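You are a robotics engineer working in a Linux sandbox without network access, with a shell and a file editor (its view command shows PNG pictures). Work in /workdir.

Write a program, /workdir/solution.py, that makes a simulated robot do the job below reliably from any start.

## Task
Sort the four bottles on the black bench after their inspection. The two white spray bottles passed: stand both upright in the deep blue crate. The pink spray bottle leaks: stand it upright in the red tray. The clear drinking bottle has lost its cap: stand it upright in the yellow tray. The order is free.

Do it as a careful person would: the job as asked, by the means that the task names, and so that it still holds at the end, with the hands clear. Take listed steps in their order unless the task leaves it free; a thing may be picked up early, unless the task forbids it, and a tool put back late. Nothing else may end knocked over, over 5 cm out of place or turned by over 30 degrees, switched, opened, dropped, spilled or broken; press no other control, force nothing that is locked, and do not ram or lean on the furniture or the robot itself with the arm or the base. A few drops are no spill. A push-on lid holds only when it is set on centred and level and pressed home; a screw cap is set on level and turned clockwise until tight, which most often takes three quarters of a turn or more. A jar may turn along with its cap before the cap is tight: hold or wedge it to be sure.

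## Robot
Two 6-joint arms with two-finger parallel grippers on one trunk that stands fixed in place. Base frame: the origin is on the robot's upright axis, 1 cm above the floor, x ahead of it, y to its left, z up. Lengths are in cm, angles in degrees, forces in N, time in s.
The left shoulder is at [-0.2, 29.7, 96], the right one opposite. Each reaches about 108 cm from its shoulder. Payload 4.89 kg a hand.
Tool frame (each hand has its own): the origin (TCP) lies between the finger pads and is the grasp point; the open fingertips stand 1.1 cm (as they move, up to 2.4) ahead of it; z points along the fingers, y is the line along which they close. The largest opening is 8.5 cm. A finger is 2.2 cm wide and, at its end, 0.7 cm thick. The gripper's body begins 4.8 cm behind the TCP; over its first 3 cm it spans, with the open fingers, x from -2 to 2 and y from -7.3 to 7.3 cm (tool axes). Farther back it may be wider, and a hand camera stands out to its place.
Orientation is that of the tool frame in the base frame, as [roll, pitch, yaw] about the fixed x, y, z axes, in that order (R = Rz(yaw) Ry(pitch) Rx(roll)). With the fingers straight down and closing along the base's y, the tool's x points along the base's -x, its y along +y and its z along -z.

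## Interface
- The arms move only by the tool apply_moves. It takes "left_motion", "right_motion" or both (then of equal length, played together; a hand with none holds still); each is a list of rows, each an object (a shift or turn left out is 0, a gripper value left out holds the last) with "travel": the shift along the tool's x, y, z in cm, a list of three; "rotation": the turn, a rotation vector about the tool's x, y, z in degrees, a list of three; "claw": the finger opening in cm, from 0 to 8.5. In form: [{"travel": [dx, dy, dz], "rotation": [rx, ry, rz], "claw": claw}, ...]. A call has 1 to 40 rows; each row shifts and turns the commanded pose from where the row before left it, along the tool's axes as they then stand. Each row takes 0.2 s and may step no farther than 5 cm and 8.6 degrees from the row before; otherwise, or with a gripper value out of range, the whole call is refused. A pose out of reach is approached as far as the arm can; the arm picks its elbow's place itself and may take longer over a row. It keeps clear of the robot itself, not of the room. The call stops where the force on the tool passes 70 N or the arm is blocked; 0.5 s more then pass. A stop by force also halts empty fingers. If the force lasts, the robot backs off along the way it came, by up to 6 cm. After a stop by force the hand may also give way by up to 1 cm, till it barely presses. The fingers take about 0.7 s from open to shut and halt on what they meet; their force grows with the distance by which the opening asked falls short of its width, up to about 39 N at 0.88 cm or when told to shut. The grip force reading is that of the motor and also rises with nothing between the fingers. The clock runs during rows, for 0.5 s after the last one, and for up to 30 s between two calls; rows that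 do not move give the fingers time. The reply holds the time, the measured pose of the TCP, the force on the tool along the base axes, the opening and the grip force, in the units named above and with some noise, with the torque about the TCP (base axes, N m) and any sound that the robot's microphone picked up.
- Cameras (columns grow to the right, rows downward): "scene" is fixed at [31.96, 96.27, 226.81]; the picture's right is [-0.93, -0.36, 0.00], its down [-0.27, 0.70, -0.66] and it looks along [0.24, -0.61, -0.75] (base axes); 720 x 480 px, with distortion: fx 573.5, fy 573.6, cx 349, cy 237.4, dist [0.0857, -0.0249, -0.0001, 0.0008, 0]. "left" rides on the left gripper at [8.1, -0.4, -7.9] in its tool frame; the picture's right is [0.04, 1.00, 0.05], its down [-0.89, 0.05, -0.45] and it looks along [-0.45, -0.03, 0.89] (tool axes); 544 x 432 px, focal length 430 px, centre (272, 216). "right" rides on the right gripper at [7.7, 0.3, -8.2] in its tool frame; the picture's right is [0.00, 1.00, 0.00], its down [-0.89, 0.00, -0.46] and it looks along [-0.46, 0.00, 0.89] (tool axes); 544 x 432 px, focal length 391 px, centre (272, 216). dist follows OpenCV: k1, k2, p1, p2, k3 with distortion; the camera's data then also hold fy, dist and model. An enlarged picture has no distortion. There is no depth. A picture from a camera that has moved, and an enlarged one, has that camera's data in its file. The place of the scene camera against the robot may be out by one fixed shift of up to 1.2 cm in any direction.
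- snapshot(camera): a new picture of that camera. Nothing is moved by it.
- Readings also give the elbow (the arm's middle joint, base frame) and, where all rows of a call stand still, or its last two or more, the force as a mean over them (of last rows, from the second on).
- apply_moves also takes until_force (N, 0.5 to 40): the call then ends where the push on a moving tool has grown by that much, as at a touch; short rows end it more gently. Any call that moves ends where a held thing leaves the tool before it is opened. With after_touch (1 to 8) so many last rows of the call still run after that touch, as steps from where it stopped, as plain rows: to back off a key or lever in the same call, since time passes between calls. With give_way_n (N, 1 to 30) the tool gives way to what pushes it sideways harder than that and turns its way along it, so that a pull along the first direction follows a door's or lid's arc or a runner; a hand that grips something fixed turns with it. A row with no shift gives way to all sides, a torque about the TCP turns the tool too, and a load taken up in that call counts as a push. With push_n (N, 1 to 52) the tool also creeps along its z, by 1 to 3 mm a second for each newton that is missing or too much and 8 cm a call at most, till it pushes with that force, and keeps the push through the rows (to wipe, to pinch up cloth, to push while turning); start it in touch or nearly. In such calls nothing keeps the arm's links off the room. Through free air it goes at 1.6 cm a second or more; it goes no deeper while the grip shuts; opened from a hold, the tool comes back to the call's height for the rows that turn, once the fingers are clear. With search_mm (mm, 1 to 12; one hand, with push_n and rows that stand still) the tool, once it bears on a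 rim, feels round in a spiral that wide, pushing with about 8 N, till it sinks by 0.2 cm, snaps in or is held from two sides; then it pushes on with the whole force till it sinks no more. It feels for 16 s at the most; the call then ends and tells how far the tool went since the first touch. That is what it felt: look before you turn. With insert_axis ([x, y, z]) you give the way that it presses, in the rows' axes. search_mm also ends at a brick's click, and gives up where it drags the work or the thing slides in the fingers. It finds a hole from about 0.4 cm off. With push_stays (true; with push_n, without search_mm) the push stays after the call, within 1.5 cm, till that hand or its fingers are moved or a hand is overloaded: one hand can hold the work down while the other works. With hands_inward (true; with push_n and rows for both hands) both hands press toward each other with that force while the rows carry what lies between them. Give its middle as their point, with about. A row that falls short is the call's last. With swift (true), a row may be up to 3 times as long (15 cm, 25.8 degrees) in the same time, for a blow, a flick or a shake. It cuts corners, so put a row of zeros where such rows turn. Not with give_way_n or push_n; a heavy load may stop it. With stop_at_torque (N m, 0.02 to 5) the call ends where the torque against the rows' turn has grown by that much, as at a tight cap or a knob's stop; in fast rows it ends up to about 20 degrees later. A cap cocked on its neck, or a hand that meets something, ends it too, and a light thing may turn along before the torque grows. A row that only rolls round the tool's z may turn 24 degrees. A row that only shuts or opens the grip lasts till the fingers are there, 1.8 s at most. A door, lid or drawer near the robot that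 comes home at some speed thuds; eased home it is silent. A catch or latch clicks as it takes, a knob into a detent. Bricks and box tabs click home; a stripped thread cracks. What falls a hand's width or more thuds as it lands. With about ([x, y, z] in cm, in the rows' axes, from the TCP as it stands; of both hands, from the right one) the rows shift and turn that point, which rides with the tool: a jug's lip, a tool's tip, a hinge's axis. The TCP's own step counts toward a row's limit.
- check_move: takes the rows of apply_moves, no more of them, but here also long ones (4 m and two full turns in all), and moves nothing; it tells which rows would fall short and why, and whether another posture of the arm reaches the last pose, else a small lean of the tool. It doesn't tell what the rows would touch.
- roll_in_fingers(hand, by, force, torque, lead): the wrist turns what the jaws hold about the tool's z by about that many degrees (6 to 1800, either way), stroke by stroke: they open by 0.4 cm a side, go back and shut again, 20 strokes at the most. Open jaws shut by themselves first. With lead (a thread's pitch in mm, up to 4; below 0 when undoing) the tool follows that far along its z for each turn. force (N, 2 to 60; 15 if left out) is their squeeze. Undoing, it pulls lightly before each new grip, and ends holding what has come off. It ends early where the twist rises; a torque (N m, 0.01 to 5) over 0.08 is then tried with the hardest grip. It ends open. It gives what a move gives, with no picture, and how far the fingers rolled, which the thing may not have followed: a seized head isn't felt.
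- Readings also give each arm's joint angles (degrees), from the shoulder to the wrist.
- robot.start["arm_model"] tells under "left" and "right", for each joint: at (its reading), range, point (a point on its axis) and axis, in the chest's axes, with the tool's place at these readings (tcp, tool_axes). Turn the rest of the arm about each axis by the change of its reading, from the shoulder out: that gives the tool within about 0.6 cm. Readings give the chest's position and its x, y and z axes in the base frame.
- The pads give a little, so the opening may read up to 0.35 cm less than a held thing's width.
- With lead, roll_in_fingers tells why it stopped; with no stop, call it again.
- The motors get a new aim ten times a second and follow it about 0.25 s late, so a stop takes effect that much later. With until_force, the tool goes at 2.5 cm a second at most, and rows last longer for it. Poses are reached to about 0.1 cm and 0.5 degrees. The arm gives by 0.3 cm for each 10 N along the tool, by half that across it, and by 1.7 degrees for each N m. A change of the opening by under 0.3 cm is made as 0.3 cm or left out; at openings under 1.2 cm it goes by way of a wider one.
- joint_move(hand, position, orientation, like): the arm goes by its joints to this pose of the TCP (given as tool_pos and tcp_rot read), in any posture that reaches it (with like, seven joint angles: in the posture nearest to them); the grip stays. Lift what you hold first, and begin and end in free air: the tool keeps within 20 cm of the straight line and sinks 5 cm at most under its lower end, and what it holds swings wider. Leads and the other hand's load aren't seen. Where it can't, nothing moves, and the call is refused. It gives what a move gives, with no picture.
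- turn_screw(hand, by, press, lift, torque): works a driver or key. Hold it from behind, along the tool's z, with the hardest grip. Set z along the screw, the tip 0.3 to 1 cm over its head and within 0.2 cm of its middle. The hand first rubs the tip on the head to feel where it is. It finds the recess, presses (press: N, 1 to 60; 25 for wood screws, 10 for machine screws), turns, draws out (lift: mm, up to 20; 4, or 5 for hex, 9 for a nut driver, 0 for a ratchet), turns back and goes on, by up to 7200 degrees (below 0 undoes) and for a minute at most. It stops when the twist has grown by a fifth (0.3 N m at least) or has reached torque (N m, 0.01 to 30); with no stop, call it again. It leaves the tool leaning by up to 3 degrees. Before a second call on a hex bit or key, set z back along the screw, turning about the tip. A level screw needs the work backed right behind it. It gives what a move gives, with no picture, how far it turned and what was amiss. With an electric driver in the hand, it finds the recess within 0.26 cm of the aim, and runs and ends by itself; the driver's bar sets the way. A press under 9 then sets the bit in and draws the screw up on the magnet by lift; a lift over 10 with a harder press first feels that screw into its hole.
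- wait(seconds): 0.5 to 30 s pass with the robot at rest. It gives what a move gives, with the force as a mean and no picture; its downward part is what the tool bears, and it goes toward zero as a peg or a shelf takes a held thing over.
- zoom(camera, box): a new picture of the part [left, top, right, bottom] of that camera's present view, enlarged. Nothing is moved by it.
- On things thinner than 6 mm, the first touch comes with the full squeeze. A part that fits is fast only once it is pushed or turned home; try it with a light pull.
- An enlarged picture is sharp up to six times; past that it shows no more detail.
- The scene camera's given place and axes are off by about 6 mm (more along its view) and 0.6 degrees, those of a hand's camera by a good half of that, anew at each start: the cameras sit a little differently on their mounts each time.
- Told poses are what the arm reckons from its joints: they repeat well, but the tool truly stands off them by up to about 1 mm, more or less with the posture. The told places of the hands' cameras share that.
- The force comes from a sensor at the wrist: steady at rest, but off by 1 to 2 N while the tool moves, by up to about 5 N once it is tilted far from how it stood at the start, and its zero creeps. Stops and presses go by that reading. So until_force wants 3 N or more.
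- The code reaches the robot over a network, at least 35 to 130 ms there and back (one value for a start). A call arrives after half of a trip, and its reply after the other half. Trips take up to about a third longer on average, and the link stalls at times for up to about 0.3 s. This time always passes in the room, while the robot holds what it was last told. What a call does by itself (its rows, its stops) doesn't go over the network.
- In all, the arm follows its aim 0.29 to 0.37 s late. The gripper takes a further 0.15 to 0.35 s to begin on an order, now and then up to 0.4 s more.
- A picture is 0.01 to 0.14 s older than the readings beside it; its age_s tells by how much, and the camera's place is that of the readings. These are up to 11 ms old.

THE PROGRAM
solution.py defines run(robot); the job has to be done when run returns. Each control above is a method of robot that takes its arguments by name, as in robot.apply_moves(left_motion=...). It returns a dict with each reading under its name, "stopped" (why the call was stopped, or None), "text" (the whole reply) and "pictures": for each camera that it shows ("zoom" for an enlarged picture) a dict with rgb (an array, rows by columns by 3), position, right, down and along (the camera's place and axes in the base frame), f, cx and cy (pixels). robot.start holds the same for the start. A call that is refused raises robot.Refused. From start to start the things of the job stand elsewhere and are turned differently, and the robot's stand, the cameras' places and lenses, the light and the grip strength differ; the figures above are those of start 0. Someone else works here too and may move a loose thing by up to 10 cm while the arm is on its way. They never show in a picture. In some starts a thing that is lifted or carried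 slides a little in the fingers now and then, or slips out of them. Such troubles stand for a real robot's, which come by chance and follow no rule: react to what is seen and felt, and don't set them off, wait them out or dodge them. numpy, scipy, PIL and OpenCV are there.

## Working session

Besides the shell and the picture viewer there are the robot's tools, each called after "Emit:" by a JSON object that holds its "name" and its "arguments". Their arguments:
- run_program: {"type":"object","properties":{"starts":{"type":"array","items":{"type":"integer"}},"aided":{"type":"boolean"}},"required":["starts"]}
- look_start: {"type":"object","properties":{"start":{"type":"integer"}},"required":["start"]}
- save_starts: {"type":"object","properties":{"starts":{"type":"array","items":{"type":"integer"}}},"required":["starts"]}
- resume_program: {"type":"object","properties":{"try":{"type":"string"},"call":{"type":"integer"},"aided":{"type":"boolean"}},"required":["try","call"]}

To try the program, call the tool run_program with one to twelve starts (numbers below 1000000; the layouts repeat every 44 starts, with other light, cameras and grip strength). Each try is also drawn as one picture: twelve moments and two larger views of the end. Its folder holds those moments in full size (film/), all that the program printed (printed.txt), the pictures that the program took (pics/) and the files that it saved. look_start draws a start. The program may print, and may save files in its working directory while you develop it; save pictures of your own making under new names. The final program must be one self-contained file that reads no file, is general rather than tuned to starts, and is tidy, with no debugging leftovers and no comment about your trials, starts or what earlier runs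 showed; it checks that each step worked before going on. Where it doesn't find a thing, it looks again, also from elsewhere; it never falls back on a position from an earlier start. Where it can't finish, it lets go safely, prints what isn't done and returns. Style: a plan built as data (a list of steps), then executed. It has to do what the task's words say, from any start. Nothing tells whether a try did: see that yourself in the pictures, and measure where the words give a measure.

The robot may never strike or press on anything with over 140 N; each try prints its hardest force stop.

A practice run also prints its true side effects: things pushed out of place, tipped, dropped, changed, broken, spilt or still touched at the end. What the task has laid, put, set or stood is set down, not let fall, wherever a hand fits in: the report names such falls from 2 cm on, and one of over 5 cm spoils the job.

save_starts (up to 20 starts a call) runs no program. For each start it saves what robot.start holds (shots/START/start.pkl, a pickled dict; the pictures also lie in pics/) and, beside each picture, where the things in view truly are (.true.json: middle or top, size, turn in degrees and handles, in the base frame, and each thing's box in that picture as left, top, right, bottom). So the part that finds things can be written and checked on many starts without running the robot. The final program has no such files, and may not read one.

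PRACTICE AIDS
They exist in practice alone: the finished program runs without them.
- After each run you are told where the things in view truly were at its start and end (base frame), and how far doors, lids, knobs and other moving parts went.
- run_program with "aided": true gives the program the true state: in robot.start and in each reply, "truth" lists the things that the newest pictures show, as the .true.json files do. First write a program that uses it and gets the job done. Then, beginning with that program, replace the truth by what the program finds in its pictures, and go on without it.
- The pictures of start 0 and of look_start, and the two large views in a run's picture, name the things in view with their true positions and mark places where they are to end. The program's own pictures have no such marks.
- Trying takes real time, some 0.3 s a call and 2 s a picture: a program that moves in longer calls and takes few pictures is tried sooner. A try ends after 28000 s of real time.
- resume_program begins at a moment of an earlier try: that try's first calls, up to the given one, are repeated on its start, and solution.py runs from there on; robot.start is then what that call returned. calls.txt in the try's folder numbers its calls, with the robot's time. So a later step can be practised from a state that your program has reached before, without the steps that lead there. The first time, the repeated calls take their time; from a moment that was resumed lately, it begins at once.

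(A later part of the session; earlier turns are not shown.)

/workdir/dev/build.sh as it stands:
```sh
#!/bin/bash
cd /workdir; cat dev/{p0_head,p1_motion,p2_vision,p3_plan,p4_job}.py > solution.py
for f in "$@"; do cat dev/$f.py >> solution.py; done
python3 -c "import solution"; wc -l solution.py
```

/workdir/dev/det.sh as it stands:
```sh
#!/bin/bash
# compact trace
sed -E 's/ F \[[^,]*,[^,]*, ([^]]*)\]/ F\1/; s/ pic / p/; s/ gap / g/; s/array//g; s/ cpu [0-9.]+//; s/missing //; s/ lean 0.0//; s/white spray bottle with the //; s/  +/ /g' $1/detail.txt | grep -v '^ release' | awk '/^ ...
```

```bash
cd /workdir; cat dev/p3_plan.py
```

```text
# ---------------------------------------------------------------- planning

AZIMUTHS = np.arange(-180.0, 180.0, 15.0)
PAD_AHEAD = 0.7       # the middle of the shut pads lies this far ahead of the TCP
STAND_OFF = 10.0      # the hand comes in, and leaves, straight over this distance
LIFT = 4.5            # a bottle is carried this high over bench and rims, and higher by its sag
LEAST_ROOM = 0.3
CRATE_ENDS, CRATE_CORNERS = [(-1, 0), (1, 0)], list(product((-1, 1), (-1, 1)))
STOP_RISK = 0.7       # a move to the bare bench risks less than one over a rim


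@dataclass(frozen=True)
class Grip:
    """A way to hold a bottle."""
    height: float
    turn: float           # from the nozzle's line to the hand's azimuth
    width: float
    opening: float
    sag: float            # how much lower the bottle may hang once it has slid in the fingers
    tilt: float = 0.0
    risk: float = 0.0

    def tilted(self, tilts, risks=0.0):
        return [replace(self, tilt=float(tilt), risk=float(risk)) for tilt, risk in np.broadcast(tilts, risks)]

    def pose(self, feet, azimuths, leans=0.0):
        """The tool's poses on bottles at these feet that lean by so much toward the azimuths."""
        poses = np.zeros(np.broadcast_shapes(np.shape(feet)[:-1], np.shape(azimuths)) + (5,))
        poses[..., :3], poses[..., 3], poses[..., 4] = feet, azimuths, leans - 90.0
        poses = backed(poses, -self.height)
        poses[..., 4] = leans + self.tilt
        return backed(poses, PAD_AHEAD)

    def on(self, bottle, azimuth):
        return self.pose(bottle.foot, azimuth, bottle.lean_toward(azimuth))

    def azimuths(self, bottle):
        if bottle.fallen:
            return bearing(bottle.axes[:, 2]) + np.array([0.0, 180.0])
        return AZIMUTHS if bottle.name == CLEAR else bottle.yaw + self.turn + np.array([0.0, 180.0])

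    def load(self, name):
        """Spheres in the tool frame that cover the bottle, either way round."""
        one, other = (bottle_spheres(Thing(name, np.zeros(3), upright(self.turn + half))) for half in (0.0, 180.0))
        sagged = one[one[:, 2] < 3] - (0, 0, self.sag, 0)
        cover = np.unique(np.vstack([one, other, sagged]).round(3), axis=0)
        return in_tool(cover, self.pose(np.zeros(3), 0.0))

    def laden(self, name):
        return np.vstack([hand_spheres(self.width), self.load(name)])


# A spray bottle is safest held by its neck from the side, with its head resting above the fingers.
# Where that is out of reach it is held by the flat sides of its head.
SPRAY_NECK = Grip(height=19.1, turn=90.0, width=3.1, opening=4.7, sag=3.0)
SPRAY_HEAD = Grip(height=25.0, turn=0.0, width=2.7, opening=7.0, sag=3.0)
CLEAR_NECK = Grip(height=19.8, turn=0.0, width=2.9, opening=7.0, sag=0.0)
CLEAR_BODY = Grip(height=9.0, turn=0.0, width=6.1, opening=8.5, sag=0.0)
SPRAY_GRIPS = (SPRAY_NECK.tilted((22, 30), (0.1, 0.0)) + replace(SPRAY_NECK, height=19.5).tilted((38, 46), (0.5, 1.0))
               + SPRAY_HEAD.tilted((28, 42, 58, 78), 3.0))
CLEAR_GRIPS = CLEAR_NECK.tilted((20, 28, 36, 45, 55, 67, 82), (3.6, 3.3, 3.1, 3.0, 3.0, 3.2, 3.4))


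def grips_for(name):
    return CLEAR_GRIPS if name == CLEAR else SPRAY_GRIPS


def grips_for_fallen(bottle):
    """The grips that close along a level line on a fallen bottle, with the hand either way round."""
    if bottle.name == CLEAR:
        grips = CLEAR_NECK.tilted((-10, 12, 22, 35, 50, 65), 0.5) + CLEAR_BODY.tilted((-30, -15, 0, 15, 22, 30))
        grips += replace(CLEAR_BODY, height=4.5).tilted((-45, -30), 0.5)
    elif abs(bottle.axes[2, 1]) > abs(bottle.axes[2, 0]):
        grips = SPRAY_NECK.tilted((-25, -10, 10, 20, 30, 42))
    else:
        grips = SPRAY_HEAD.tilted((-10, 10, 22, 35, 50, 65))
    return grips + [replace(grip, tilt=180.0 - grip.tilt) for grip in grips]


@dataclass
class Move:
    """One bottle brought by one hand to a spot in a container or on the bare bench."""
    bottle: str
    hand: str
    grip: Grip
    azimuth: float
    spot: np.ndarray
    end_azimuth: float
    cost: float
    end_lean: float = 0.0

    def end_pose(self):
        return self.grip.pose(self.spot, self.end_azimuth, self.end_lean)

    def outcome(self, bottle):
        turn = tool_frame(self.end_pose()) @ tool_frame(self.grip.on(bottle, self.azimuth)).T
        return replace(bottle, foot=self.spot, axes=turn @ bottle.axes)

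    def swing(self, bottle, count=13):
        """The tool's poses that bring a fallen bottle round, with the edge of its foot just off the ground."""
        leans = np.linspace(bottle.lean_toward(self.azimuth), self.end_lean, count)
        raised = half_thickness(bottle) * np.abs(np.sin(np.radians(leans)))[:, None] * UP
        feet = np.linspace(bottle.foot - raised[0], self.spot - raised[-1], count) + raised + 0.8 * UP
        return self.grip.pose(feet, self.azimuth + np.linspace(0, wrap(self.end_azimuth - self.azimuth), count), leans)


def half_thickness(bottle):
    """How high the axis of a fallen bottle lies over the ground when it lies flat."""
    return bottle.size[np.argmax(np.abs(bottle.axes[2, :2]))] / 2


@dataclass
class Planner:
    """Chooses hands, grips, spots and their order for one state of the bench."""
    arms: dict
    rests: dict
    bench: Bench
    things: dict
    berths: list          # boxes round the places where things have strayed
    failures: list        # moves that did not work out

    def space(self, hand, tool_spheres, without=None, other_pose=None, bench_top=True):
        other = other_hand(hand)
        blocks = FIXED_BLOCKS + self.bench.blocks()[0 if bench_top else 1:] + self.berths
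        other_arm = self.arms[other].spheres(self.rests[other] if other_pose is None else other_pose, hand_spheres(8.5))
        return Space(self.arms[hand], blocks + blocks_without(self.things, without), other_arm, tool_spheres)

    def carrying_space(self, hand, name, grip, other_pose=None):
        """The space for a hand that holds a bottle, which is carried low."""
        return replace(self.space(hand, grip.laden(name), name, other_pose), wanted=3.3 + grip.sag / 4, climb=0.3)

    def rise_at(self, foot, grip):
        """How far a bottle is raised to get clear of this place."""
        container = container_at(self.things, foot)
        return LIFT + grip.sag + (self.things[container].size[2] - CONTAINER_FLOOR if container else 0.0)

    def spots_in(self, container, zone=(0, 0)):
        """Places for a bottle in a container, or in one end or corner of it."""
        thing = self.things[container]
        places = [(0, 0), (-2, 0), (2, 0)]
        if container == CRATE:
            along, across = thing.size[:2] / 2 - (9.0, 8.5)
            places = [(x * along, y * across) for x in (-1, -0.6, 0, 0.6, 1) for y in (-1, 0, 1)
                      if zone[0] in (0, np.sign(x)) and zone[1] in (0, y)]
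        return np.array([thing.foot + thing.axes @ (x, y, CONTAINER_FLOOR) for x, y in places])

    def bare_spots(self):
        """The places on the bare bench that lie most handy for both arms."""
        spots = [spot for spot in self.bench.bare if not container_at(self.things, spot, -6.0)
                 and all(norm(spot - move.spot) > 1.0 for move in self.failures)]
        spots.sort(key=lambda spot: sum((norm(spot - arm.base) - 65.0) ** 2 for arm in self.arms.values()))
        return np.array(spots[:45]).reshape(-1, 3)

    def strain_at(self, hand, name, grip, feet, azimuths):
        """How awkward it is to take or leave the bottle, by foot and azimuth; infinite if impossible."""
        if not len(feet):
            return np.zeros((0, len(azimuths)))
        arm, rise = self.arms[hand], self.rise_at(feet[0], grip)
        empty = self.space(hand, hand_spheres(grip.opening), name)
        laden = self.space(hand, grip.laden(name), name, bench_top=False)
        poses = arm.facing(grip.pose(feet[:, None], azimuths))
        sideways = np.abs(poses[..., 3] - bearing(poses[..., :3] - arm.base))
        room = np.where(sideways < 130, 9.0, -1.0)
        for space, up, back in ((laden, 0, 0), (laden, rise, 0), (laden, rise / 2, 0),
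                                (empty, 0, STAND_OFF), (empty, 0, STAND_OFF / 2), (empty, 0, 0)):
            good = room > LEAST_ROOM
            room[good] = np.minimum(room[good], space.clearance(backed(shifted(poses[good], UP * up), back)))
        return tightness(room) + 0.4 * (sideways / 90.0) ** 2

    def strains(self, name, feet, wanted):
        """The strain at these feet by hand, grip, foot and azimuth, for the wanted pairs of hand and grip."""
        result = np.full(wanted.shape + (len(feet), len(AZIMUTHS)), np.inf)
        for side, style in np.argwhere(wanted):
            result[side, style] = self.strain_at(HANDS[side], name, grips_for(name)[style], feet, AZIMUTHS)
        return result

    def risks(self, name):
        """What speaks against each hand and grip for this bottle."""
        return np.array([[self.risk(name, hand, grip) for grip in grips_for(name)] for hand in HANDS])

    def risk(self, name, hand, grip):
        failed = sum((move.bottle, move.hand, move.grip) == (name, hand, grip) for move in self.failures)
        return 1.5 + grip.risk + 0.5 * failed ** 3

    def pickups(self, name):
        """For each hand and grip, the least strain of taking the bottle where it stands, and its azimuth."""
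        bottle = self.things[name]
        best = [[min(zip(self.strain_at(hand, name, grip, bottle.foot[None], grip.azimuths(bottle))[0],
                         grip.azimuths(bottle))) for grip in grips_for(name)] for hand in HANDS]
        return np.moveaxis(np.array(best), 2, 0)

    def hover(self, hand, grip, foot, azimuth):
        return self.arms[hand].facing(shifted(grip.pose(foot, azimuth), UP * self.rise_at(foot, grip)))

    def best_move(self, name, pickups, spots, costs, ahead=0.0):
        """The cheapest move to one of the spots that has a free way, or None."""
        strains, azimuths = pickups
        costs = costs + strains[..., None, None]
        for _ in range(4):
            if not np.isfinite(costs + ahead).any():
                break
            side, style, spot, turn = best = np.unravel_index(np.argmin(costs + ahead), costs.shape)
            hand, grip = HANDS[side], grips_for(name)[style]
            start = self.hover(hand, grip, self.things[name].foot, azimuths[side, style])
            if self.carrying_space(hand, name, grip).path(start, self.hover(hand, grip, spots[spot], AZIMUTHS[turn])):
                return Move(name, hand, grip, azimuths[side, style], spots[spot], AZIMUTHS[turn], costs[best])
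            costs[side, style] = np.inf
        return None

    def put_away(self, move, pose):
        """Where on the bare bench to leave a bottle that is held at this pose, or None."""
        spots = self.bare_spots()
        costs = self.strain_at(move.hand, move.bottle, move.grip, spots, AZIMUTHS)
        costs += 0.03 * norm(spots - pose[:3])[:, None]
        if not np.isfinite(costs).any():
            return None
        spot, turn = np.unravel_index(np.argmin(costs), costs.shape)
        return replace(move, spot=spots[spot], end_azimuth=AZIMUTHS[turn])

    def after(self, moves):
        things = dict(self.things)
        for move in moves:
            things[move.bottle] = move.outcome(things[move.bottle])
        return replace(self, things=things)

    def route(self, name, spots):
        """The moves that bring a bottle home: one, or two with a change of hand or grip on the bench."""
        pickups, risks = self.pickups(name), self.risks(name)
        if not np.isfinite(pickups[0]).any():
            return []
        home = self.strains(name, spots, np.isfinite(risks)) + risks[..., None, None]
        direct = self.best_move(name, pickups, spots, home)
        options = [[direct]] if direct else []
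        giving, taking = pickups[0] + STOP_RISK * risks, home.min((2, 3))
        if giving.min() + taking.min() + 0.5 < (direct.cost if direct else np.inf):
            bare = self.bare_spots()
            stops = self.strains(name, bare, best_few(giving) | best_few(taking))
            first = self.best_move(name, pickups, bare, stops + STOP_RISK * risks[..., None, None],
                                   self.onward(name, stops + taking[..., None, None]))
            if first:
                then = self.after([first])
                options.append([first, then.best_move(name, then.pickups(name), spots, home)])
        return min(filter(all, options), key=total_cost, default=[])

    @staticmethod
    def onward(name, costs):
        """From the costs of taking a bottle on from a stop: the least that follows each way of leaving it there."""
        if name == CLEAR:
            return costs.min((0, 1, 3), keepdims=True)
        turns = [int(grip.turn / 15.0) for grip in SPRAY_GRIPS]
        by_yaw = np.min([np.roll(cost, -turn - half, -1) for cost, turn in zip(costs.min(0), turns)
                         for half in (0, len(AZIMUTHS) // 2)], 0)
        return np.array([np.roll(by_yaw, turn, -1) for turn in turns])

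    def swings(self, name, standing):
        """The moves, cheapest first, that stand a fallen bottle up, or else lay it more handily."""
        bottle, moves = self.things[name], []
        shifts = [np.zeros(3)] + [far * heading(way) for far in (7.0, 14.0, 22.0) for way in np.arange(0.0, 360.0, 45.0)]
        spots = [spot for spot in np.array([*bottle.foot[:2], self.bench.height]) + shifts if self.bench.holds(spot, 5.0)]
        spots = [spot + UP * (CONTAINER_FLOOR * bool(container_at(self.things, spot))
                              + half_thickness(bottle) * (not standing)) for spot in spots]
        for hand, grip in product(HANDS, grips_for_fallen(bottle) if spots else []):
            for azimuth in grip.azimuths(bottle):
                taking = self.risk(name, hand, grip) + self.access(hand, name, grip, grip.on(bottle, azimuth))
                wrist = self.arms[hand].spheres(grip.on(bottle, azimuth), hand_spheres(grip.opening)[:WRIST_SPHERES])
                if np.isinf(taking) or sphere_gap(wrist, bottle_spheres(bottle)) < -0.3:
                    continue
                lean = 0.0 if standing else 90.0 * np.sign(bottle.lean_toward(azimuth))
                options = [Move(name, hand, grip, azimuth, spot, azimuth + turn,
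                                taking + abs(turn) / 90.0 + norm(spot - bottle.foot) / 14.0, lean)
                           for spot in spots for turn in np.arange(-150.0, 151.0, 30.0)]
                leaving = self.access(hand, name, grip, np.array([move.end_pose() for move in options]))
                moves += [replace(move, cost=move.cost + cost + (0.0 if standing else self.unhandy(move.outcome(bottle))))
                          for move, cost in zip(options, leaving) if np.isfinite(cost)]
        return filter(self.swing_is_free, sorted(moves, key=lambda move: move.cost)[:1500])

    def access(self, hand, name, grip, poses):
        """How tight it is for the open hand to get to these poses on the bottle and away."""
        space = self.space(hand, hand_spheres(grip.opening), name)
        return tightness(np.min([space.clearance(backed(poses, back)) for back in (0, STAND_OFF / 2, STAND_OFF)], 0))

    def unhandy(self, bottle):
        """How far a lying bottle is from pointing away from an arm, at the middle of its reach."""
        offsets = [bottle.foot - arm.base for arm in self.arms.values()]
        return min(abs(norm(offset) - 50.0) / 5.0 + abs(wrap(bearing(bottle.axes[:, 2]) - bearing(offset))) / 45.0
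                   for offset in offsets)

    def swing_is_free(self, move):
        """Whether the hand stays clear all the way, and the bottle gets no nearer to what it touches."""
        bottle = self.things[move.bottle]
        way, hand = move.swing(bottle, 25), hand_spheres(move.grip.width)
        load = np.vstack([hand, in_tool(bottle_spheres(bottle), move.grip.on(bottle, move.azimuth))])
        room = self.space(move.hand, load, move.bottle, bench_top=False).clearance(way)
        return (room[-1] > 1.0 and np.all(room > np.minimum(np.maximum.accumulate(room) - 0.3, LEAST_ROOM))
                and self.space(move.hand, hand, move.bottle).clearance(way).min() > LEAST_ROOM)

    def righting(self, name):
        """The moves that stand a fallen bottle up: one, or two where it is first laid more handily."""
        for move in self.swings(name, True):
            return [move]
        for first in islice(self.swings(name, False), 12):
            for second in self.after([first]).swings(name, True):
                return [first, second]
        return []

    def sorting(self, names):
        """Moves for as many of these bottles as can be reached. One in the crate makes room if it has to."""
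        attempts = [(names, CRATE_ENDS)]
        for_crate = [name for name in GOALS if GOALS[name] == CRATE and name in self.things
                     and not self.things[name].fallen]
        if len(for_crate) > 1 and set(for_crate) & set(names):
            attempts.append((list(dict.fromkeys(names + for_crate)), CRATE_CORNERS))
        best = []
        for attempt in attempts:
            if len(bottles_of(best) & set(names)) < len(names):
                best = max(best, self.order(*attempt), key=lambda moves: len(bottles_of(moves) & set(names)))
        return best

    def order(self, names, zones):
        """Searches for an order, and for a zone of the crate for its first bottle, that leave room for all."""
        best, cheapest, searched = [], {}, 0

        def rank(moves):
            return -len(bottles_of(moves)), total_cost(moves)

        def good_enough():
            if rank(best)[0] > -len(names):
                return searched > 45 * len(zones)
            return searched > 40 or total_cost(best) < sum(cheapest.values()) + 2.0

        def extend(moves, left):
            nonlocal best, searched
            best = min(best, moves, key=rank)
            planner = self.after(moves)
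            shared = sum(GOALS[name] == CRATE for name in left) > 1
            routes = [planner.route(name, planner.spots_in(GOALS[name], zone)) for name in left
                      for zone in (zones if shared and GOALS[name] == CRATE else [(0, 0)])]
            searched += len(routes)
            routes = sorted(filter(None, routes), key=total_cost)
            for route in routes:
                cheapest[route[0].bottle] = min(total_cost(route), cheapest.get(route[0].bottle, 6.0))
            for route in routes:
                if not good_enough():
                    extend(moves + route, [name for name in left if name != route[0].bottle])

        extend([], names)
        return best


def best_few(costs):
    """Marks the three cheapest grips of each hand."""
    return np.isfinite(costs) & (costs <= np.sort(costs)[:, 2:3])


def tightness(room):
    return np.where(room > LEAST_ROOM, 6.0 * np.clip(1.0 - room / 3.5, 0, 1) ** 2 + 0.3 * (1.0 - room / 9.0), np.inf)


def bottles_of(moves):
    return {move.bottle for move in moves}


def total_cost(moves):
    return sum(move.cost for move in moves)
```

```bash
cd /workdir; cat dev/p4_job.py; sed -i 's/except Setback as t:/except Setback as why:/; s/if .short. in str(t) or .stopped. in str(t)/if "short" in str(why) or "stopped" in str(why)/' dev/hook.py; grep -n why dev/hook.py; dev/build.sh topple hook
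```

```text
# ---------------------------------------------------------------- the plan as steps

# Poses for the survey: angle outward and distance from the arm's base, height, tilt and turn.
SWEEPS = {"left": [(43, 32, 52, 88, 0), (45, 54, 47, 74, -15), (10, 52, 44, 86, -75), (12, 54, 47, 74, 0),
                   (15, 32, 52, 88, 0), (-18, 32, 52, 88, 0), (-15, 54, 47, 74, 0), (-35, 52, 44, 86, 75),
                   (-42, 54, 47, 74, 10), (-45, 32, 52, 88, 0)],
          "right": [(35, 32, 52, 88, 0), (15, 54, 47, 74, 0), (5, 52, 44, 86, -75), (2, 32, 52, 88, 0),
                    (-28, 32, 52, 88, 0), (-15, 54, 47, 74, 0), (-35, 52, 44, 86, 75), (-42, 54, 47, 74, 10),
                    (-62, 54, 47, 74, 0), (-58, 32, 52, 88, 0)]}
SURVEY_OFFSETS = (0, -9, 5, -4, 2)    # each further survey looks from other angles
REST = (25, 32, 50, 88)
MAX_ROUNDS = 45
LANDING_SLACK = 4.2   # a bottle that lands higher than this has met a rim


def survey_steps(arms, offset):
    steps = [("withdraw", hand) for hand in HANDS]
    for hand in HANDS:
        steps.append(("rest", other_hand(hand)))
        steps += [("view_from", hand, arms[hand].around(outward + offset, *rest)) for outward, *rest in SWEEPS[hand]]
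        steps.append(("view_scene",))
    return steps + [("survey",)]


def viewing_steps(viewpoints):
    return [step for hand, pose in sorted(viewpoints, key=lambda viewpoint: viewpoint[0])
            for step in (("rest", other_hand(hand)), ("view_from", hand, pose))]


def search_steps(name, viewpoints):
    return [("withdraw", hand) for hand in HANDS] + viewing_steps(viewpoints) + [("view_scene",), ("search", name)]


def taking_steps(move):
    return [("rest", other_hand(move.hand)), ("approach", move), ("grip", move)]


def leaving_steps(move):
    return [("set_down", move), ("release", move), ("confirm", move)]


def sorting_steps(moves):
    return [step for move in moves
            for step in taking_steps(move) + [("lift", move), ("carry", move)] + leaving_steps(move)]


def righting_steps(move):
    return taking_steps(move) + [("swing", move)] + leaving_steps(move)


def resting_steps():
    return [(action, hand) for action in ("withdraw", "rest") for hand in HANDS]


# ---------------------------------------------------------------- execution

class Job:
    """Builds the plan from what is known and carries out its steps."""

    def __init__(self, robot):
        self.robot, self.readings = robot, robot.start
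        self.arms = {hand: Arm(hand, robot.start) for hand in HANDS}
        self.rests = {hand: self.arms[hand].around(*REST) for hand in HANDS}
        self.scene = Scene(np.array(robot.start["chest position"]))
        self.views = []       # pictures gathered for the next survey or search
        self.surveys = 0
        self.searched = set()
        self.failures = []
        self.held = None      # the move whose bottle is in a hand
        self.hitches = 0      # setbacks since it was taken
        self.inspected = False

    def planner(self):
        berths = [block(last.foot, last.yaw, (*(last.size[:2] / 2 + 10), last.size[2]), 2)
                  for last in self.scene.strayed.values()]
        return Planner(self.arms, self.rests, self.scene.bench, self.scene.things, berths, self.failures)

    def plan(self):
        """The steps that are left to do, as far as they can be told now."""
        things = self.scene.things
        if self.held:
            if self.hitches < 3 and not things[self.held.bottle].fallen:
                move = self.planner().put_away(self.held, self.pose(self.held.hand))
                if move:
                    return [("carry", move)] + leaving_steps(move)
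            return [("let_go",)]
        for name, last in self.scene.strayed.items():
            if name not in self.searched:
                return search_steps(name, self.viewpoints(last.foot, 3))
        if self.scene.missing() and self.surveys < len(SURVEY_OFFSETS):
            return survey_steps(self.arms, SURVEY_OFFSETS[self.surveys])
        left = [name for name in GOALS if name in things and not self.scene.is_sorted(name)]
        for name in (name for name in left if things[name].fallen):
            for move in self.planner().righting(name):
                return righting_steps(move)
        moves = self.planner().sorting([name for name in left if GOALS[name] in things and not things[name].fallen])
        if moves or self.inspected:
            return sorting_steps(moves)
        viewpoints = [viewpoint for name in CONTAINERS if name in things
                      for viewpoint in self.viewpoints(things[name].foot, 1)]
        return viewing_steps(viewpoints) + resting_steps() + [("view_scene",), ("inspect",)]

    def execute(self, steps):
        """Carries out the steps up to the first that does not work out."""
        self.views = []
        for action, *arguments in steps:
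            try:
                getattr(self, action)(*arguments)
            except (Setback, self.robot.Refused) as trouble:
                print(f"Setback in step '{action}': {trouble}")
                self.failures += [move for move in arguments if isinstance(move, Move)]
                self.hitches += 1
                return

    # Moving and looking

    def frame(self, hand):
        return Rotation.from_euler("xyz", self.readings[f"{hand}_tcp_rot"], degrees=True).as_matrix()

    def pose(self, hand):
        frame = self.frame(hand)
        azimuth = bearing(frame[:, 1]) - 90.0
        tilt = 90.0 - np.degrees(np.arctan2(frame[:, 2] @ heading(azimuth), -frame[2, 2]))
        return self.arms[hand].facing([*self.readings[f"{hand}_tool_pos"], azimuth, tilt])

    def gap(self, hand):
        return self.readings[f"{hand}_finger_gap"]

    def load(self, hand):
        return -self.readings[f"{hand}_wrist_force"][2]

    def send(self, hand, rows, **options):
        self.readings = self.robot.apply_moves(**{f"{hand}_motion": rows}, **options)
        if self.held and self.gap(self.held.hand) < 1.5:
            name = self.held.bottle
            self.lose_held()
            raise Setback(f"the {name} slipped out of the fingers")
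        return self.readings["stopped"]

    def open_to(self, hand, gap):
        for _ in range(3):
            if abs(self.gap(hand) - gap) < 0.3:
                return
            self.send(hand, [{"claw": gap}, {}])
        raise Setback("the fingers do not open")

    def drive(self, hand, waypoints, stride, until_force=None):
        """Moves through the waypoints; true if it ended at a touch that was asked for."""
        rows = motion_rows(self.pose(hand)[:3], self.frame(hand), [self.pose(hand), *waypoints], stride) + [{}]
        for first in range(0, len(rows), 40):
            stopped = self.send(hand, rows[first:first + 40], **({"until_force": until_force} if until_force else {}))
            if stopped and until_force:
                return True
            if stopped:
                raise Setback(stopped)
        if norm((self.pose(hand) - waypoints[-1])[:3]) > 1.5:
            raise Setback("the arm fell short")
        return False

    def space(self, hand):
        """What this hand has to keep clear of as things stand."""
        other_pose = self.pose(other_hand(hand))
        if self.held and self.held.hand == hand:
            return self.planner().carrying_space(hand, self.held.bottle, self.held.grip, other_pose)
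        return self.planner().space(hand, hand_spheres(self.gap(hand)), other_pose=other_pose)

    def travel(self, hand, goal):
        if norm(self.pose(hand) - goal) < 0.5:
            return
        way = self.space(hand).path(self.pose(hand), goal)
        if way is None:
            raise Setback("there is no free way")
        self.drive(hand, way[1:], 2.2 if self.held else 4.5)

    def look(self, camera):
        view = View(camera, self.robot.snapshot(camera=camera)["pictures"][camera], self.scene.corrections[camera])
        for hand in HANDS:
            pose = self.pose(hand)
            if hand == camera:
                for side in (-1, 1):
                    view.hide(finger_corners(self.gap(hand), side) @ self.frame(hand).T + pose[:3])
            else:
                view.hide_spheres(self.arms[hand].spheres(pose, hand_spheres(self.gap(hand))), 1.2)
        if self.held:
            hand, load = self.held.hand, self.held.grip.load(self.held.bottle)
            view.hide_spheres(self.arms[hand].spheres(self.pose(hand), load)[-len(load):], 0.8)
        return view

    def check_things(self, views, but=None):
        """Raises a setback if the views show that something was moved."""
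        moved = [name for name in self.scene.things
                 if name != but and self.scene.false_alarms.count(name) < 2 and self.scene.has_moved(name, views)]
        for name in moved:
            self.scene.lose(name)
        if moved:
            raise Setback(f"the {' and the '.join(moved)} did not stay in place")

    def measure(self, name, views):
        """Measures a bottle closely; raises a setback if it is not where it was thought to be."""
        if not self.scene.refit(name, views):
            self.scene.lose(name)
            raise Setback(f"the {name} is not where it should be")

    def viewpoints(self, foot, count):
        """So many high poses, well apart, from which a hand's camera looks at this place."""
        options = []
        for hand, arm in self.arms.items():
            poses = np.array([arm.around(outward, radius, height, 0) for outward in range(-70, 61, 10)
                              for radius, height in ((30, 52), (42, 50), (54, 47), (64, 42))])
            sight = foot + 12.0 * UP - poses[:, :3] - 8.0 * UP
            poses[:, 3] = bearing(sight)
            poses[:, 4] = np.degrees(np.arctan2(-sight[:, 2], norm(sight[:, :2]) + 8.0)) + 22.0
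            poses = arm.facing(poses)
            free = self.planner().space(hand, hand_spheres(8.5)).clearance(poses) > 2.5
            rays = foot + 8.0 * UP + (poses[:, None, :3] - foot) * np.linspace(0.1, 0.6, 20)[:, None]
            blocked = block_distance(rays, FIXED_BLOCKS + blocks_without(self.scene.things, None)).min(1) < 1.5
            options += [(hand, pose, cost) for pose, cost in zip(poses[free], (norm(sight) + 60.0 * blocked)[free])]
        chosen = []
        while options and len(chosen) < count:
            chosen.append(min(options, key=lambda option: option[2])[:2])
            options = [option for option in options if norm((option[1] - chosen[-1][1])[:3]) > 22.0]
        return chosen

    def grip_pose(self, move):
        """The pose that takes the bottle where it was last measured."""
        bottle = self.scene.things[move.bottle]
        azimuth = min(move.grip.azimuths(bottle), key=lambda option: abs(wrap(option - move.azimuth)))
        return self.arms[move.hand].facing(move.grip.on(bottle, azimuth))

    def lose_held(self):
        """Opens the hand, and notes that its bottle has to be looked for somewhere below it."""
        move, self.held = self.held, None
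        self.scene.things[move.bottle].foot = np.array([*self.pose(move.hand)[:2], self.scene.bench.height])
        self.scene.lose(move.bottle)
        self.open_to(move.hand, move.grip.opening)

    # The steps

    def withdraw(self, hand):
        """Brings a hand that is down among the things up above them, as steeply as the arm allows."""
        pose = self.pose(hand)
        rise = self.scene.bench.height + 38.0 - pose[2]
        space = replace(self.planner(), berths=[]).space(hand, hand_spheres(self.gap(hand)),
                                                         other_pose=self.pose(other_hand(hand)))
        for back in (0.0, 0.3, 0.6, 1.0):
            goal = shifted(pose, rise * (UP - back * heading(bearing(pose[:3] - self.arms[hand].base))))
            if rise > 1.0 and space.clearance(line(pose, goal)).min() >= min(space.clearance(pose) - 0.3, 0.5):
                self.drive(hand, [goal], 3.0)
                return

    def rest(self, hand):
        self.travel(hand, self.rests[hand])

    def view_from(self, hand, pose):
        self.open_to(hand, 8.5)
        if self.space(hand).clearance(pose) > 1.0:
            self.travel(hand, pose)
            self.views.append(self.look(hand))

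    def view_scene(self):
        self.views.append(self.look("scene"))

    def survey(self):
        self.surveys += 1
        self.searched.clear()
        self.scene.survey(self.views)

    def search(self, name):
        self.scene.locate_near(name, self.views)
        if name in self.scene.strayed:
            self.searched.add(name)

    def approach(self, move):
        """Goes in front of the bottle and measures it from there, and again from half as far."""
        self.open_to(move.hand, move.grip.opening)
        self.travel(move.hand, backed(self.grip_pose(move), STAND_OFF))
        views = [self.look(move.hand), self.look("scene")]
        self.measure(move.bottle, views)
        self.check_things(views)
        self.drive(move.hand, [backed(self.grip_pose(move), STAND_OFF / 2)], 2.0)
        views.append(self.look(move.hand))
        self.measure(move.bottle, views)
        self.check_things(views[-1:])

    def grip(self, move):
        hand, pose = move.hand, self.grip_pose(move)
        touched = self.drive(hand, [backed(pose, STAND_OFF / 2 - 0.5), pose], 1.5, until_force=7.0)
        if not touched:
            self.send(hand, [{"claw": 0.0}, {}])
        if touched or abs(self.gap(hand) - move.grip.width) > 0.75:
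            self.scene.lose(move.bottle)
            self.open_to(hand, move.grip.opening)
            self.drive(hand, [backed(pose, STAND_OFF)], 2.0)
            raise Setback(f"the fingers did not close on the {move.bottle} as they should")
        self.held, self.hitches, self.inspected = replace(move, azimuth=pose[3]), 0, False

    def lift(self, move):
        empty = self.load(move.hand)
        rise = self.planner().rise_at(self.scene.things[move.bottle].foot, move.grip)
        self.drive(move.hand, [shifted(self.pose(move.hand), UP * rise)], 1.0)
        if self.load(move.hand) < empty + 1.0:
            raise Setback(f"the hand does not bear the weight of the {move.bottle}")

    def carry(self, move):
        self.travel(move.hand, self.planner().hover(move.hand, move.grip, move.spot, move.end_azimuth))
        self.check_things([self.look("scene")], move.bottle)

    def swing(self, move):
        way = self.held.swing(self.scene.things[move.bottle])
        if self.drive(move.hand, way, 2.0, until_force=25.0):
            reached = np.argmin(norm((way - self.pose(move.hand))[:, :3]))
            self.drive(move.hand, way[reached::-1], 2.0)
            raise Setback(f"the {move.bottle} is caught on something")

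    def lower(self, hand, lowest):
        """Lowers the held bottle until something takes its weight; false if nothing does."""
        weight = self.load(hand)
        for _ in range(3):
            touched = self.drive(hand, [lowest], 1.0, until_force=4.0)
            if not touched or self.load(hand) < weight - 1.2:
                break
        return touched

    def set_down(self, move):
        hand, hover, down = move.hand, self.pose(move.hand), move.end_pose()
        if not self.lower(hand, shifted(down, -2.0 * UP)) or self.pose(hand)[2] > down[2] + LANDING_SLACK:
            container = container_at(self.scene.things, move.spot)
            if container:
                self.scene.lose(container)
            self.drive(hand, [hover], 1.5)
            raise Setback(f"the {move.bottle} did not land at the height of its place")

    def release(self, move):
        things = self.scene.things
        things[move.bottle] = replace(move, azimuth=self.held.azimuth).outcome(things[move.bottle])
        self.held = None
        self.open_to(move.hand, move.grip.opening)
        self.drive(move.hand, [move.end_pose(), backed(move.end_pose(), STAND_OFF)], 2.0)

    def confirm(self, move):
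        self.measure(move.bottle, [self.look(move.hand), self.look("scene")])

    def let_go(self):
        """Sets a bottle that cannot be taken anywhere down right where it is."""
        hand = self.held.hand
        pose = self.pose(hand)
        self.lower(hand, shifted(pose, UP * (self.scene.bench.height - pose[2])))
        self.lose_held()
        self.drive(hand, [backed(self.pose(hand), STAND_OFF)], 2.0)

    def inspect(self):
        """Measures everything once more, so that the verdict rests on how things stand now."""
        self.inspected = True
        self.check_things(self.views)
        for name in list(self.scene.things):
            self.measure(name, self.views)


def run(robot):
    job = Job(robot)
    for _ in range(MAX_ROUNDS):
        steps = job.plan()
        if not steps:
            break
        job.execute(steps)
    job.execute([("let_go",)] * bool(job.held) + resting_steps())
    undone = [name for name in GOALS if not job.scene.is_sorted(name)]
    for name in undone:
        print(f"Not done: the {name} does not stand in the {GOALS[name]}.")
    if not undone:
        print("All four bottles stand where they belong.")
32:            except Setback as why:
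33:                if "short" in str(why) or "stopped" in str(why): _note('TEXT', j.readings['text'][:700].replace(chr(10), ' '))
1757 solution.py
```

Emit:
{"name": "run_program", "arguments": {"starts": [2,3,4,6,8]}}

```text
start 2: the program ran to its end; ended at 499 s after 215 calls; force stops 0; side effects: none; picture: runs/018_start2/film.png
truly, at the start (base frame, cm): spray bottle middle [73.1, -29.4, 111.9], turned -104.0 degrees; parts tray middle [76.4, -48.4, 101.1], turned 166.0 degrees; spray bottle middle [62.4, -30.6, 111.9], turned 99.0 degrees; grey tote middle [85.8, 22.0, 106.9], turned 4.0 degrees; spray bottle middle [91.9, -7.8, 111.9], turned 32.0 degrees; water bottle middle [102.9, -21.8, 109.0], turned -146.0 degrees; parts tray middle [50.8, -2.0, 101.1], turned -51.0 degrees; second spray bottle trigger middle [63.0, -34.2, 120.9], turned to -0.0 degrees (shut 0.0, open 20.0)
truly, at the end (base frame, cm): spray bottle middle [76.5, -48.1, 112.3], turned -46.0 degrees; parts tray middle [76.4, -48.4, 101.1], turned 166.0 degrees; spray bottle middle [91.7, 28.4, 112.3], turned 180.0 degrees; grey tote middle [85.8, 22.0, 106.9], turned 4.0 degrees; spray bottle middle [79.8, 15.3, 112.3], turned 36.0 degrees; water bottle middle [49.8, -1.1, 109.4], turned -68.0 degrees; parts tray middle [50.8, -2.0, 101.1], turned -51.0 degrees
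truly, parts that move: second spray bottle trigger turns from 0 (shut) to 20 (open) degrees: -0 at the start, -0 to -0 on the way, -0 at the end; spray bottle trigger turns from 0 (shut) to 20 (open) degrees: -0 at the start, -0 to -0 on the way, -0 at the end; third spray bottle trigger turns from 0 (shut) to 20 (open) degrees: -0 at the start, -0 to -0 on the way, -0 at the end
Setback in step 'carry': TEST topple
Setback in step 'carry': TEST topple
All four bottles stand where they belong.

start 3: the program ran to its end; ended at 482 s after 199 calls; force stops 0; side effects: none; picture: runs/018_start3/film.png
truly, at the start (base frame, cm): spray bottle middle [74.8, -8.5, 111.6], turned 9.0 degrees; parts tray middle [63.8, 12.6, 100.8], turned 154.0 degrees; spray bottle middle [44.0, -11.1, 111.6], turned -78.0 degrees; grey tote middle [88.4, 34.2, 106.6], turned 169.0 degrees; spray bottle middle [47.1, -22.7, 111.6], turned -41.0 degrees; water bottle middle [92.2, -2.4, 108.7], turned 144.0 degrees; parts tray middle [81.5, -42.0, 100.8], turned 69.0 degrees; third spray bottle trigger middle [44.3, -20.3, 120.6], turned to -0.0 degrees (shut 0.0, open 20.0); second spray bottle trigger middle [43.2, -7.5, 120.6], turned to -0.0 degrees (shut 0.0, open 20.0); spray bottle trigger middle [71.2, -9.1, 120.6], turned to -0.0 degrees (shut 0.0, open 20.0)
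truly, at the end (base frame, cm): spray bottle middle [63.4, 12.3, 112.0], turned 122.0 degrees; parts tray middle [63.8, 12.6, 100.8], turned 154.0 degrees; spray bottle middle [94.5, 32.7, 111.9], turned 63.0 degrees; grey tote middle [88.4, 34.2, 106.6], turned 169.0 degrees; spray bottle middle [76.9, 35.9, 111.9], turned 74.0 degrees; water bottle middle [81.3, -42.2, 109.1], turned 105.0 degrees; parts tray middle [81.5, -42.0, 100.8], turned 69.0 degrees
truly, parts that move: third spray bottle trigger turns from 0 (shut) to 20 (open) degrees: -0 at the start, -0 to -0 on the way, -0 at the end; second spray bottle trigger turns from 0 (shut) to 20 (open) degrees: -0 at the start, -0 to -0 on the way, -0 at the end; spray bottle trigger turns from 0 (shut) to 20 (open) degrees: -0 at the start, -0 to -0 on the way, -0 at the end
Setback in step 'carry': TEST topple
Setback in step 'carry': the arm fell short
Setback in step 'carry': the arm fell short
All four bottles stand where they belong.

start 4: the program ran to its end; ended at 405 s after 169 calls; force stops 0; side effects: spray cleaner tipped; picture: runs/018_start4/film.png
truly, at the start (base frame, cm): spray bottle middle [82.2, -42.1, 111.0], turned -132.0 degrees; parts tray middle [94.1, -18.7, 100.3], turned 30.0 degrees; spray bottle middle [73.5, -1.7, 111.0], turned 15.0 degrees; grey tote middle [79.8, 37.1, 106.2], turned -3.0 degrees; spray bottle middle [51.5, -11.5, 111.0], turned 107.0 degrees; water bottle middle [94.4, 3.4, 108.2], turned -128.0 degrees; parts tray middle [68.1, 10.6, 100.3], turned 16.0 degrees; third spray bottle trigger middle [52.6, -15.0, 120.1], turned to -0.0 degrees (shut 0.0, open 20.0); second spray bottle trigger middle [69.9, -2.6, 120.1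], turned to -0.0 degrees (shut 0.0, open 20.0)
truly, at the end (base frame, cm): spray bottle middle [92.2, -19.5, 111.4], turned -120.0 degrees; parts tray middle [94.1, -18.7, 100.3], turned 30.0 degrees; spray bottle middle [83.2, 35.7, 100.7], turned 94.0 degrees; grey tote middle [79.9, 37.0, 106.2], turned -3.0 degrees; spray bottle middle [69.7, 44.1, 111.4], turned -165.0 degrees; water bottle middle [66.2, 10.2, 108.6], turned -30.0 degrees; parts tray middle [68.1, 10.6, 100.3], turned 16.0 degrees
truly, parts that move: third spray bottle trigger turns from 0 (shut) to 20 (open) degrees: -0 at the start, -0 to -0 on the way, -0 at the end; second spray bottle trigger turns from 0 (shut) to 20 (open) degrees: -0 at the start, -0 to -0 on the way, -0 at the end; spray bottle trigger turns from 0 (shut) to 20 (open) degrees: -0 at the start, -0 to -0 on the way, -0 at the end
Setback in step 'carry': TEST topple
Setback in step 'carry': TEST topple
Not done: the white spray bottle with the orange collar does not stand in the blue crate.

start 6: the program ran to its end; ended at 430 s after 183 calls; force stops 0; side effects: spray tipped; picture: runs/018_start6/film.png
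truly, at the start (base frame, cm): spray bottle middle [44.4, -14.7, 110.8], turned 30.0 degrees; parts tray middle [91.8, -10.5, 100.1], turned -148.0 degrees; spray bottle middle [61.7, -36.4, 110.8], turned 83.0 degrees; grey tote middle [75.9, 37.8, 106.8], turned -4.0 degrees; spray bottle middle [73.4, -3.1, 110.8], turned 52.0 degrees; water bottle middle [94.6, 9.3, 108.0], turned 119.0 degrees; parts tray middle [57.3, 14.7, 100.1], turned -3.0 degrees; spray bottle trigger middle [41.3, -16.5, 119.8], turned to -0.0 degrees (shut 0.0, open 20.0); tool holder middle [47.1, -35.4, 105.0], turned -139.0 degrees; third spray bottle trigger middle [71.2, -6.0, 119.8], turned to -0.0 degrees (shut 0.0, open 20.0)
truly, at the end (base frame, cm): spray bottle middle [89.9, -11.7, 111.2], turned 73.0 degrees; parts tray middle [91.8, -10.5, 100.1], turned -148.0 degrees; spray bottle middle [86.8, 42.7, 111.2], turned 123.0 degrees; grey tote middle [76.0, 37.8, 106.8], turned -4.0 degrees; spray bottle middle [79.3, 38.2, 100.5], turned 58.0 degrees; water bottle middle [55.3, 14.7, 108.4], turned 77.0 degrees; parts tray middle [57.3, 14.7, 100.1], turned -3.0 degrees; tool holder middle [42.7, -52.7, 105.4], turned -138.0 degrees
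truly, parts that move: spray bottle trigger turns from 0 (shut) to 20 (open) degrees: -0 at the start, -0 to -0 on the way, -0 at the end; third spray bottle trigger turns from 0 (shut) to 20 (open) degrees: -0 at the start, -0 to -0 on the way, -0 at the end; second spray bottle trigger turns from 0 (shut) to 20 (open) degrees: -0 at the start, -0 to -0 on the way, -0 at the end
Setback in step 'carry': TEST topple
Setback in step 'carry': TEST topple
Not done: the white spray bottle with the teal collar does not stand in the blue crate.

start 8: the program ran to its end; ended at 411 s after 191 calls; force stops 0; side effects: none; picture: runs/018_start8/film.png
truly, at the start (base frame, cm): spray bottle middle [63.9, -46.9, 112.1], turned 151.0 degrees; parts tray middle [89.8, -50.7, 101.3], turned -46.0 degrees; spray bottle middle [49.4, -37.5, 112.1], turned 128.0 degrees; grey tote middle [74.0, 33.1, 107.3], turned 10.0 degrees; spray bottle middle [73.3, -0.8, 112.1], turned -18.0 degrees; water bottle middle [64.8, -15.1, 109.2], turned 130.0 degrees; parts tray middle [55.8, 1.1, 101.3], turned -8.0 degrees; second spray bottle trigger middle [51.7, -40.4, 121.1], turned to -0.0 degrees (shut 0.0, open 20.0)
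truly, at the end (base frame, cm): spray bottle middle [89.8, -51.2, 112.5], turned 118.0 degrees; parts tray middle [89.8, -50.7, 101.3], turned -46.0 degrees; spray bottle middle [80.2, 33.7, 112.5], turned 77.0 degrees; grey tote middle [74.0, 33.1, 107.3], turned 10.0 degrees; spray bottle middle [68.6, 25.6, 112.5], turned 30.0 degrees; water bottle middle [54.3, 1.4, 109.6], turned 126.0 degrees; parts tray middle [55.8, 1.1, 101.3], turned -8.0 degrees
truly, parts that move: second spray bottle trigger turns from 0 (shut) to 20 (open) degrees: -0 at the start, -0 to -0 on the way, -0 at the end; spray bottle trigger turns from 0 (shut) to 20 (open) degrees: -0 at the start, -0 to -0 on the way, -0 at the end; third spray bottle trigger turns from 0 (shut) to 20 (open) degrees: -0 at the start, -0 to -0 on the way, -0 at the end
Setback in step 'carry': TEST topple
All four bottles stand where they belong.
```

```bash
cd /workdir; for s in 2 3; do echo == $s; dev/det.sh runs/018_start$s | grep -v '^plan' | cut -c1-260; done; grep TEXT runs/018_start3/detail.txt | cut -c1-800
```

```text
== 2

survey () 68.4 [] []
w-or left h25.0 turn0 tilt28 az -81>0 [91. 28. 99.] cost 5.0|approach 109 p25|grip g2.4 F-0.3 h 0.0 |lift g2.4 F-9.2 h 7.6 |carry g2.4 F-6.5 h 24.3 |set_down g2.4 F-4.6 h 0.5 |confirm 147 p28
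pink right h19.1 turn90 tilt30 az -12>45 [ 76. -49. 99.] cost 2.4|approach 159 p31|grip g3.08 F0.7 h 0.1 |lift g3.08 F-7.3 h 7.6 |carry g8.52 F0.5 h 8.6 
search ('pink spray bottle',) 204.1 [] [('pink', ([ 56.9, -35.7, 101.5]), 91, 47)]
pink right h19.1 turn90 tilt160 az -133>256 [ 57. -36. 98.] cost 4.7|approach 215 p38|grip g3.08 F1.0 h -16.4 |swing g3.08 F-8.5 h 0.8 |set_down g3.08 F-5.9 h 0.1 |confirm 242 p40
pink right h19.5 turn90 tilt38 az 74>45 [ 76. -49. 99.] cost 3.1|approach 256 p43|grip g3.2 F-0.1 h 0.0 |lift g3.2 F-8.6 h 7.5 |carry g3.2 F-8.1 h 13.0 |set_down g3.2 F-6.2 h 0.5 |confirm 281 p46
clear right h19.8 turn0 tilt36 az 0>45 [50. -1. 99.] cost 6.0|approach 290 p49|grip g2.72 F0.7 h 0.3 |lift g2.72 F-4.8 h 4.7 |carry g8.48 F-0.1 h 8.6 
search ('clear drinking bottle',) 335.5 [] [('clear', ([ 60.9, -24.7, 101.6]), 90, 47)]
clear right h9.0 turn0 tilt158 az -132>227 [ 66. -20. 98.] cost 3.9|approach 345 p56|grip g6.12 F0.5 h -5.6 |swing g6.12 F-5.5 h 0.8 |set_down g6.12 F-3.9 h 0.3 |confirm 370 p58
clear right h19.8 turn0 tilt45 az 15>45 [50. -1. 99.] cost 4.7|approach 384 p61|grip g2.76 F2.8 h 0.3 |lift g2.72 F-5.2 h 4.7 |carry g2.72 F-5.6 h 10.0 |set_down g2.72 F-3.6 h 0.8 |confirm 406 p64
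w-tl right h25.0 turn0 tilt42 az 31>0 [ 70. -25. 98.] cost 3.3|approach 412 p67|grip g2.4 F0.4 h 0.2 |lift g2.4 F-8.2 h 7.6 |carry g2.4 F-7.8 h 7.6 |set_down g2.4 F-6.5 h 0.2 |confirm 433 p70
w-tl left h19.1 turn90 tilt30 az -90>-60 [80. 15. 99.] cost 2.9|approach 446 p73|grip g3.08 F-1.6 h 0.0 |lift g3.08 F-9.5 h 7.5 |carry g3.08 F-9.4 h 24.4 |set_down g3.04 F-6.9 h 0.4 |confirm 477 p76
== 3

survey () 66.3 [] []
pink left h19.1 turn90 tilt30 az -81>-75 [62. 13. 99.] cost 2.8|approach 108 p25|grip g3.15 F4.9 h -0.1 |lift g3.15 F-6.0 h 7.3 |carry g8.51 F0.5 h 8.1 
search ('pink spray bottle',) 146.7 [] [('pink', ([ 57.1, -8.1, 101.4]), 91, -53)]
pink right h19.1 turn90 tilt30 az -52>-82 [ 57. -15. 98.] cost 5.7|approach 156 p32|grip g3.07 F0.3 h -16.6 |swing g3.07 F-6.5 h 0.8 |set_down g3.07 F-3.4 h -0.1 |confirm 184 p34
pink left h19.5 turn90 tilt38 az -78>30 [64. 13. 99.] cost 3.2|approach 222 p37|grip g3.26 F2.9 h -0.2 |lift g3.26 F-5.9 h 7.3 |carry g3.26 F-6.5 h 13.0 |set_down g3.26 F-4.3 h 0.3 |confirm 249 p40
w-or right h19.1 turn90 tilt30 az 11>120 [55. -5. 98.] cost 4.5|approach 261 p43|grip g3.07 F-0.5 h -0.1 |lift g3.07 F-8.9 h 7.4 |carry g3.07 F-8.3 h 7.5 |set_down g3.07 F-8.4 h -0.0 |confirm 288 p46
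w-or left h19.1 turn90 tilt30 az -60>-30 [95. 33. 99.] cost 5.6|approach 302 p49|grip g3.26 F3.8 h -0.1 |lift g3.26 F-4.2 h 7.4 |carry g3.26 F-3.7 h 24.4 |set_down g3.18 F-1.9 h 0.3 |confirm 335 p52
w-tl left h19.5 turn90 tilt46 az -130>-15 [77. 36. 99.] cost 3.7|approach 343 p55|grip g3.26 F-1.5 h -0.1 |lift g3.26 F-9.1 h 7.5 |carry g3.26 F-4.9 h 24.4 |set_down g3.26 F-2.7 h 0.2 |confirm 381 p58
clear right h19.8 turn0 tilt45 az 30>0 [ 81. -42. 99.] cost 4.7|approach 393 p61|grip g2.85 F-0.4 h 0.0 |lift g2.74 F-6.5 h 4.5 
TEXT clock: 411.9 left_tool_pos: [34.94, 55.52, 146.09] left_tcp_rot: [180.0, 2.2, -154.9] left_wrist_force: [-0.2, -0.4, -1.3] left_torque: [0.07, -0.04, -0.01] left_finger_gap: 4.74 left_grip_force: 0.1 left_joint angles: [-50.4, -6.7, 0.0, 42.7, 37.9, 89.1,
TEXT clock: 417.9 left_tool_pos: [35.05, 55.41, 146.09] left_tcp_rot: [180.0, 2.1, -154.9] left_wrist_force: [0.3, -0.4, -0.2] left_torque: [0.08, 0.03, -0.01] left_finger_gap: 4.74 left_grip_force: 0.1 left_joint angles: [-50.4, -6.7, 0.0, 42.7, 37.9, 89.1, -
clear right h19.8 turn0 tilt55 az 15>0 [ 81. -42. 99.] cost 4.7|approach 432 p67|grip g2.81 F-0.2 h -0.0 |lift g2.66 F-6.3 h 4.5 |carry g2.66 F-6.3 h 10.1 |set_down g2.66 F-3.3 h 0.6 |confirm 454 p70
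TEXT clock: 411.9 left_tool_pos: [34.94, 55.52, 146.09] left_tcp_rot: [180.0, 2.2, -154.9] left_wrist_force: [-0.2, -0.4, -1.3] left_torque: [0.07, -0.04, -0.01] left_finger_gap: 4.74 left_grip_force: 0.1 left_joint angles: [-50.4, -6.7, 0.0, 42.7, 37.9, 89.1, -25.3] left_elbow: [3.39, 37.71, 138.19] right_tool_pos: [63.64, -16.04, 117.57] right_tcp_rot: [-178.8, 0.6, -104.7] right_wrist_force: [1.7, 9.9, 31.6] right_torque: [-0.11, 0.04, 0.0] right_finger_gap: 3.0 right_grip_force: 22.3 right_joint angles: [11.9, 17.0, 0.0, 66.0, 84.2, 90.0, -63.3] right_elbow: [17.99, -38.71, 136.68] right joints allow a turn about the tool's z of: [230.0, -110.0] chest position: [-0.05, 0.05, 96.01] chest axes
TEXT clock: 417.9 left_tool_pos: [35.05, 55.41, 146.09] left_tcp_rot: [180.0, 2.1, -154.9] left_wrist_force: [0.3, -0.4, -0.2] left_torque: [0.08, 0.03, -0.01] left_finger_gap: 4.74 left_grip_force: 0.1 left_joint angles: [-50.4, -6.7, 0.0, 42.7, 37.9, 89.1, -25.3] left_elbow: [3.39, 37.71, 138.19] right_tool_pos: [64.66, -15.64, 121.33] right_tcp_rot: [179.6, 43.9, -150.5] right_wrist_force: [0.8, -0.8, -6.2] right_torque: [0.11, 0.08, 0.1] right_finger_gap: 2.63 right_grip_force: 22.5 right_joint angles: [5.8, -0.7, 0.0, 100.0, 140.6, 73.5, -17.5] right_elbow: [5.39, -41.4, 138.47] right joints allow a turn about the tool's z of: [190.0, -150.0] chest position: [0.01, 0.0, 96.01] chest axes: [[
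```

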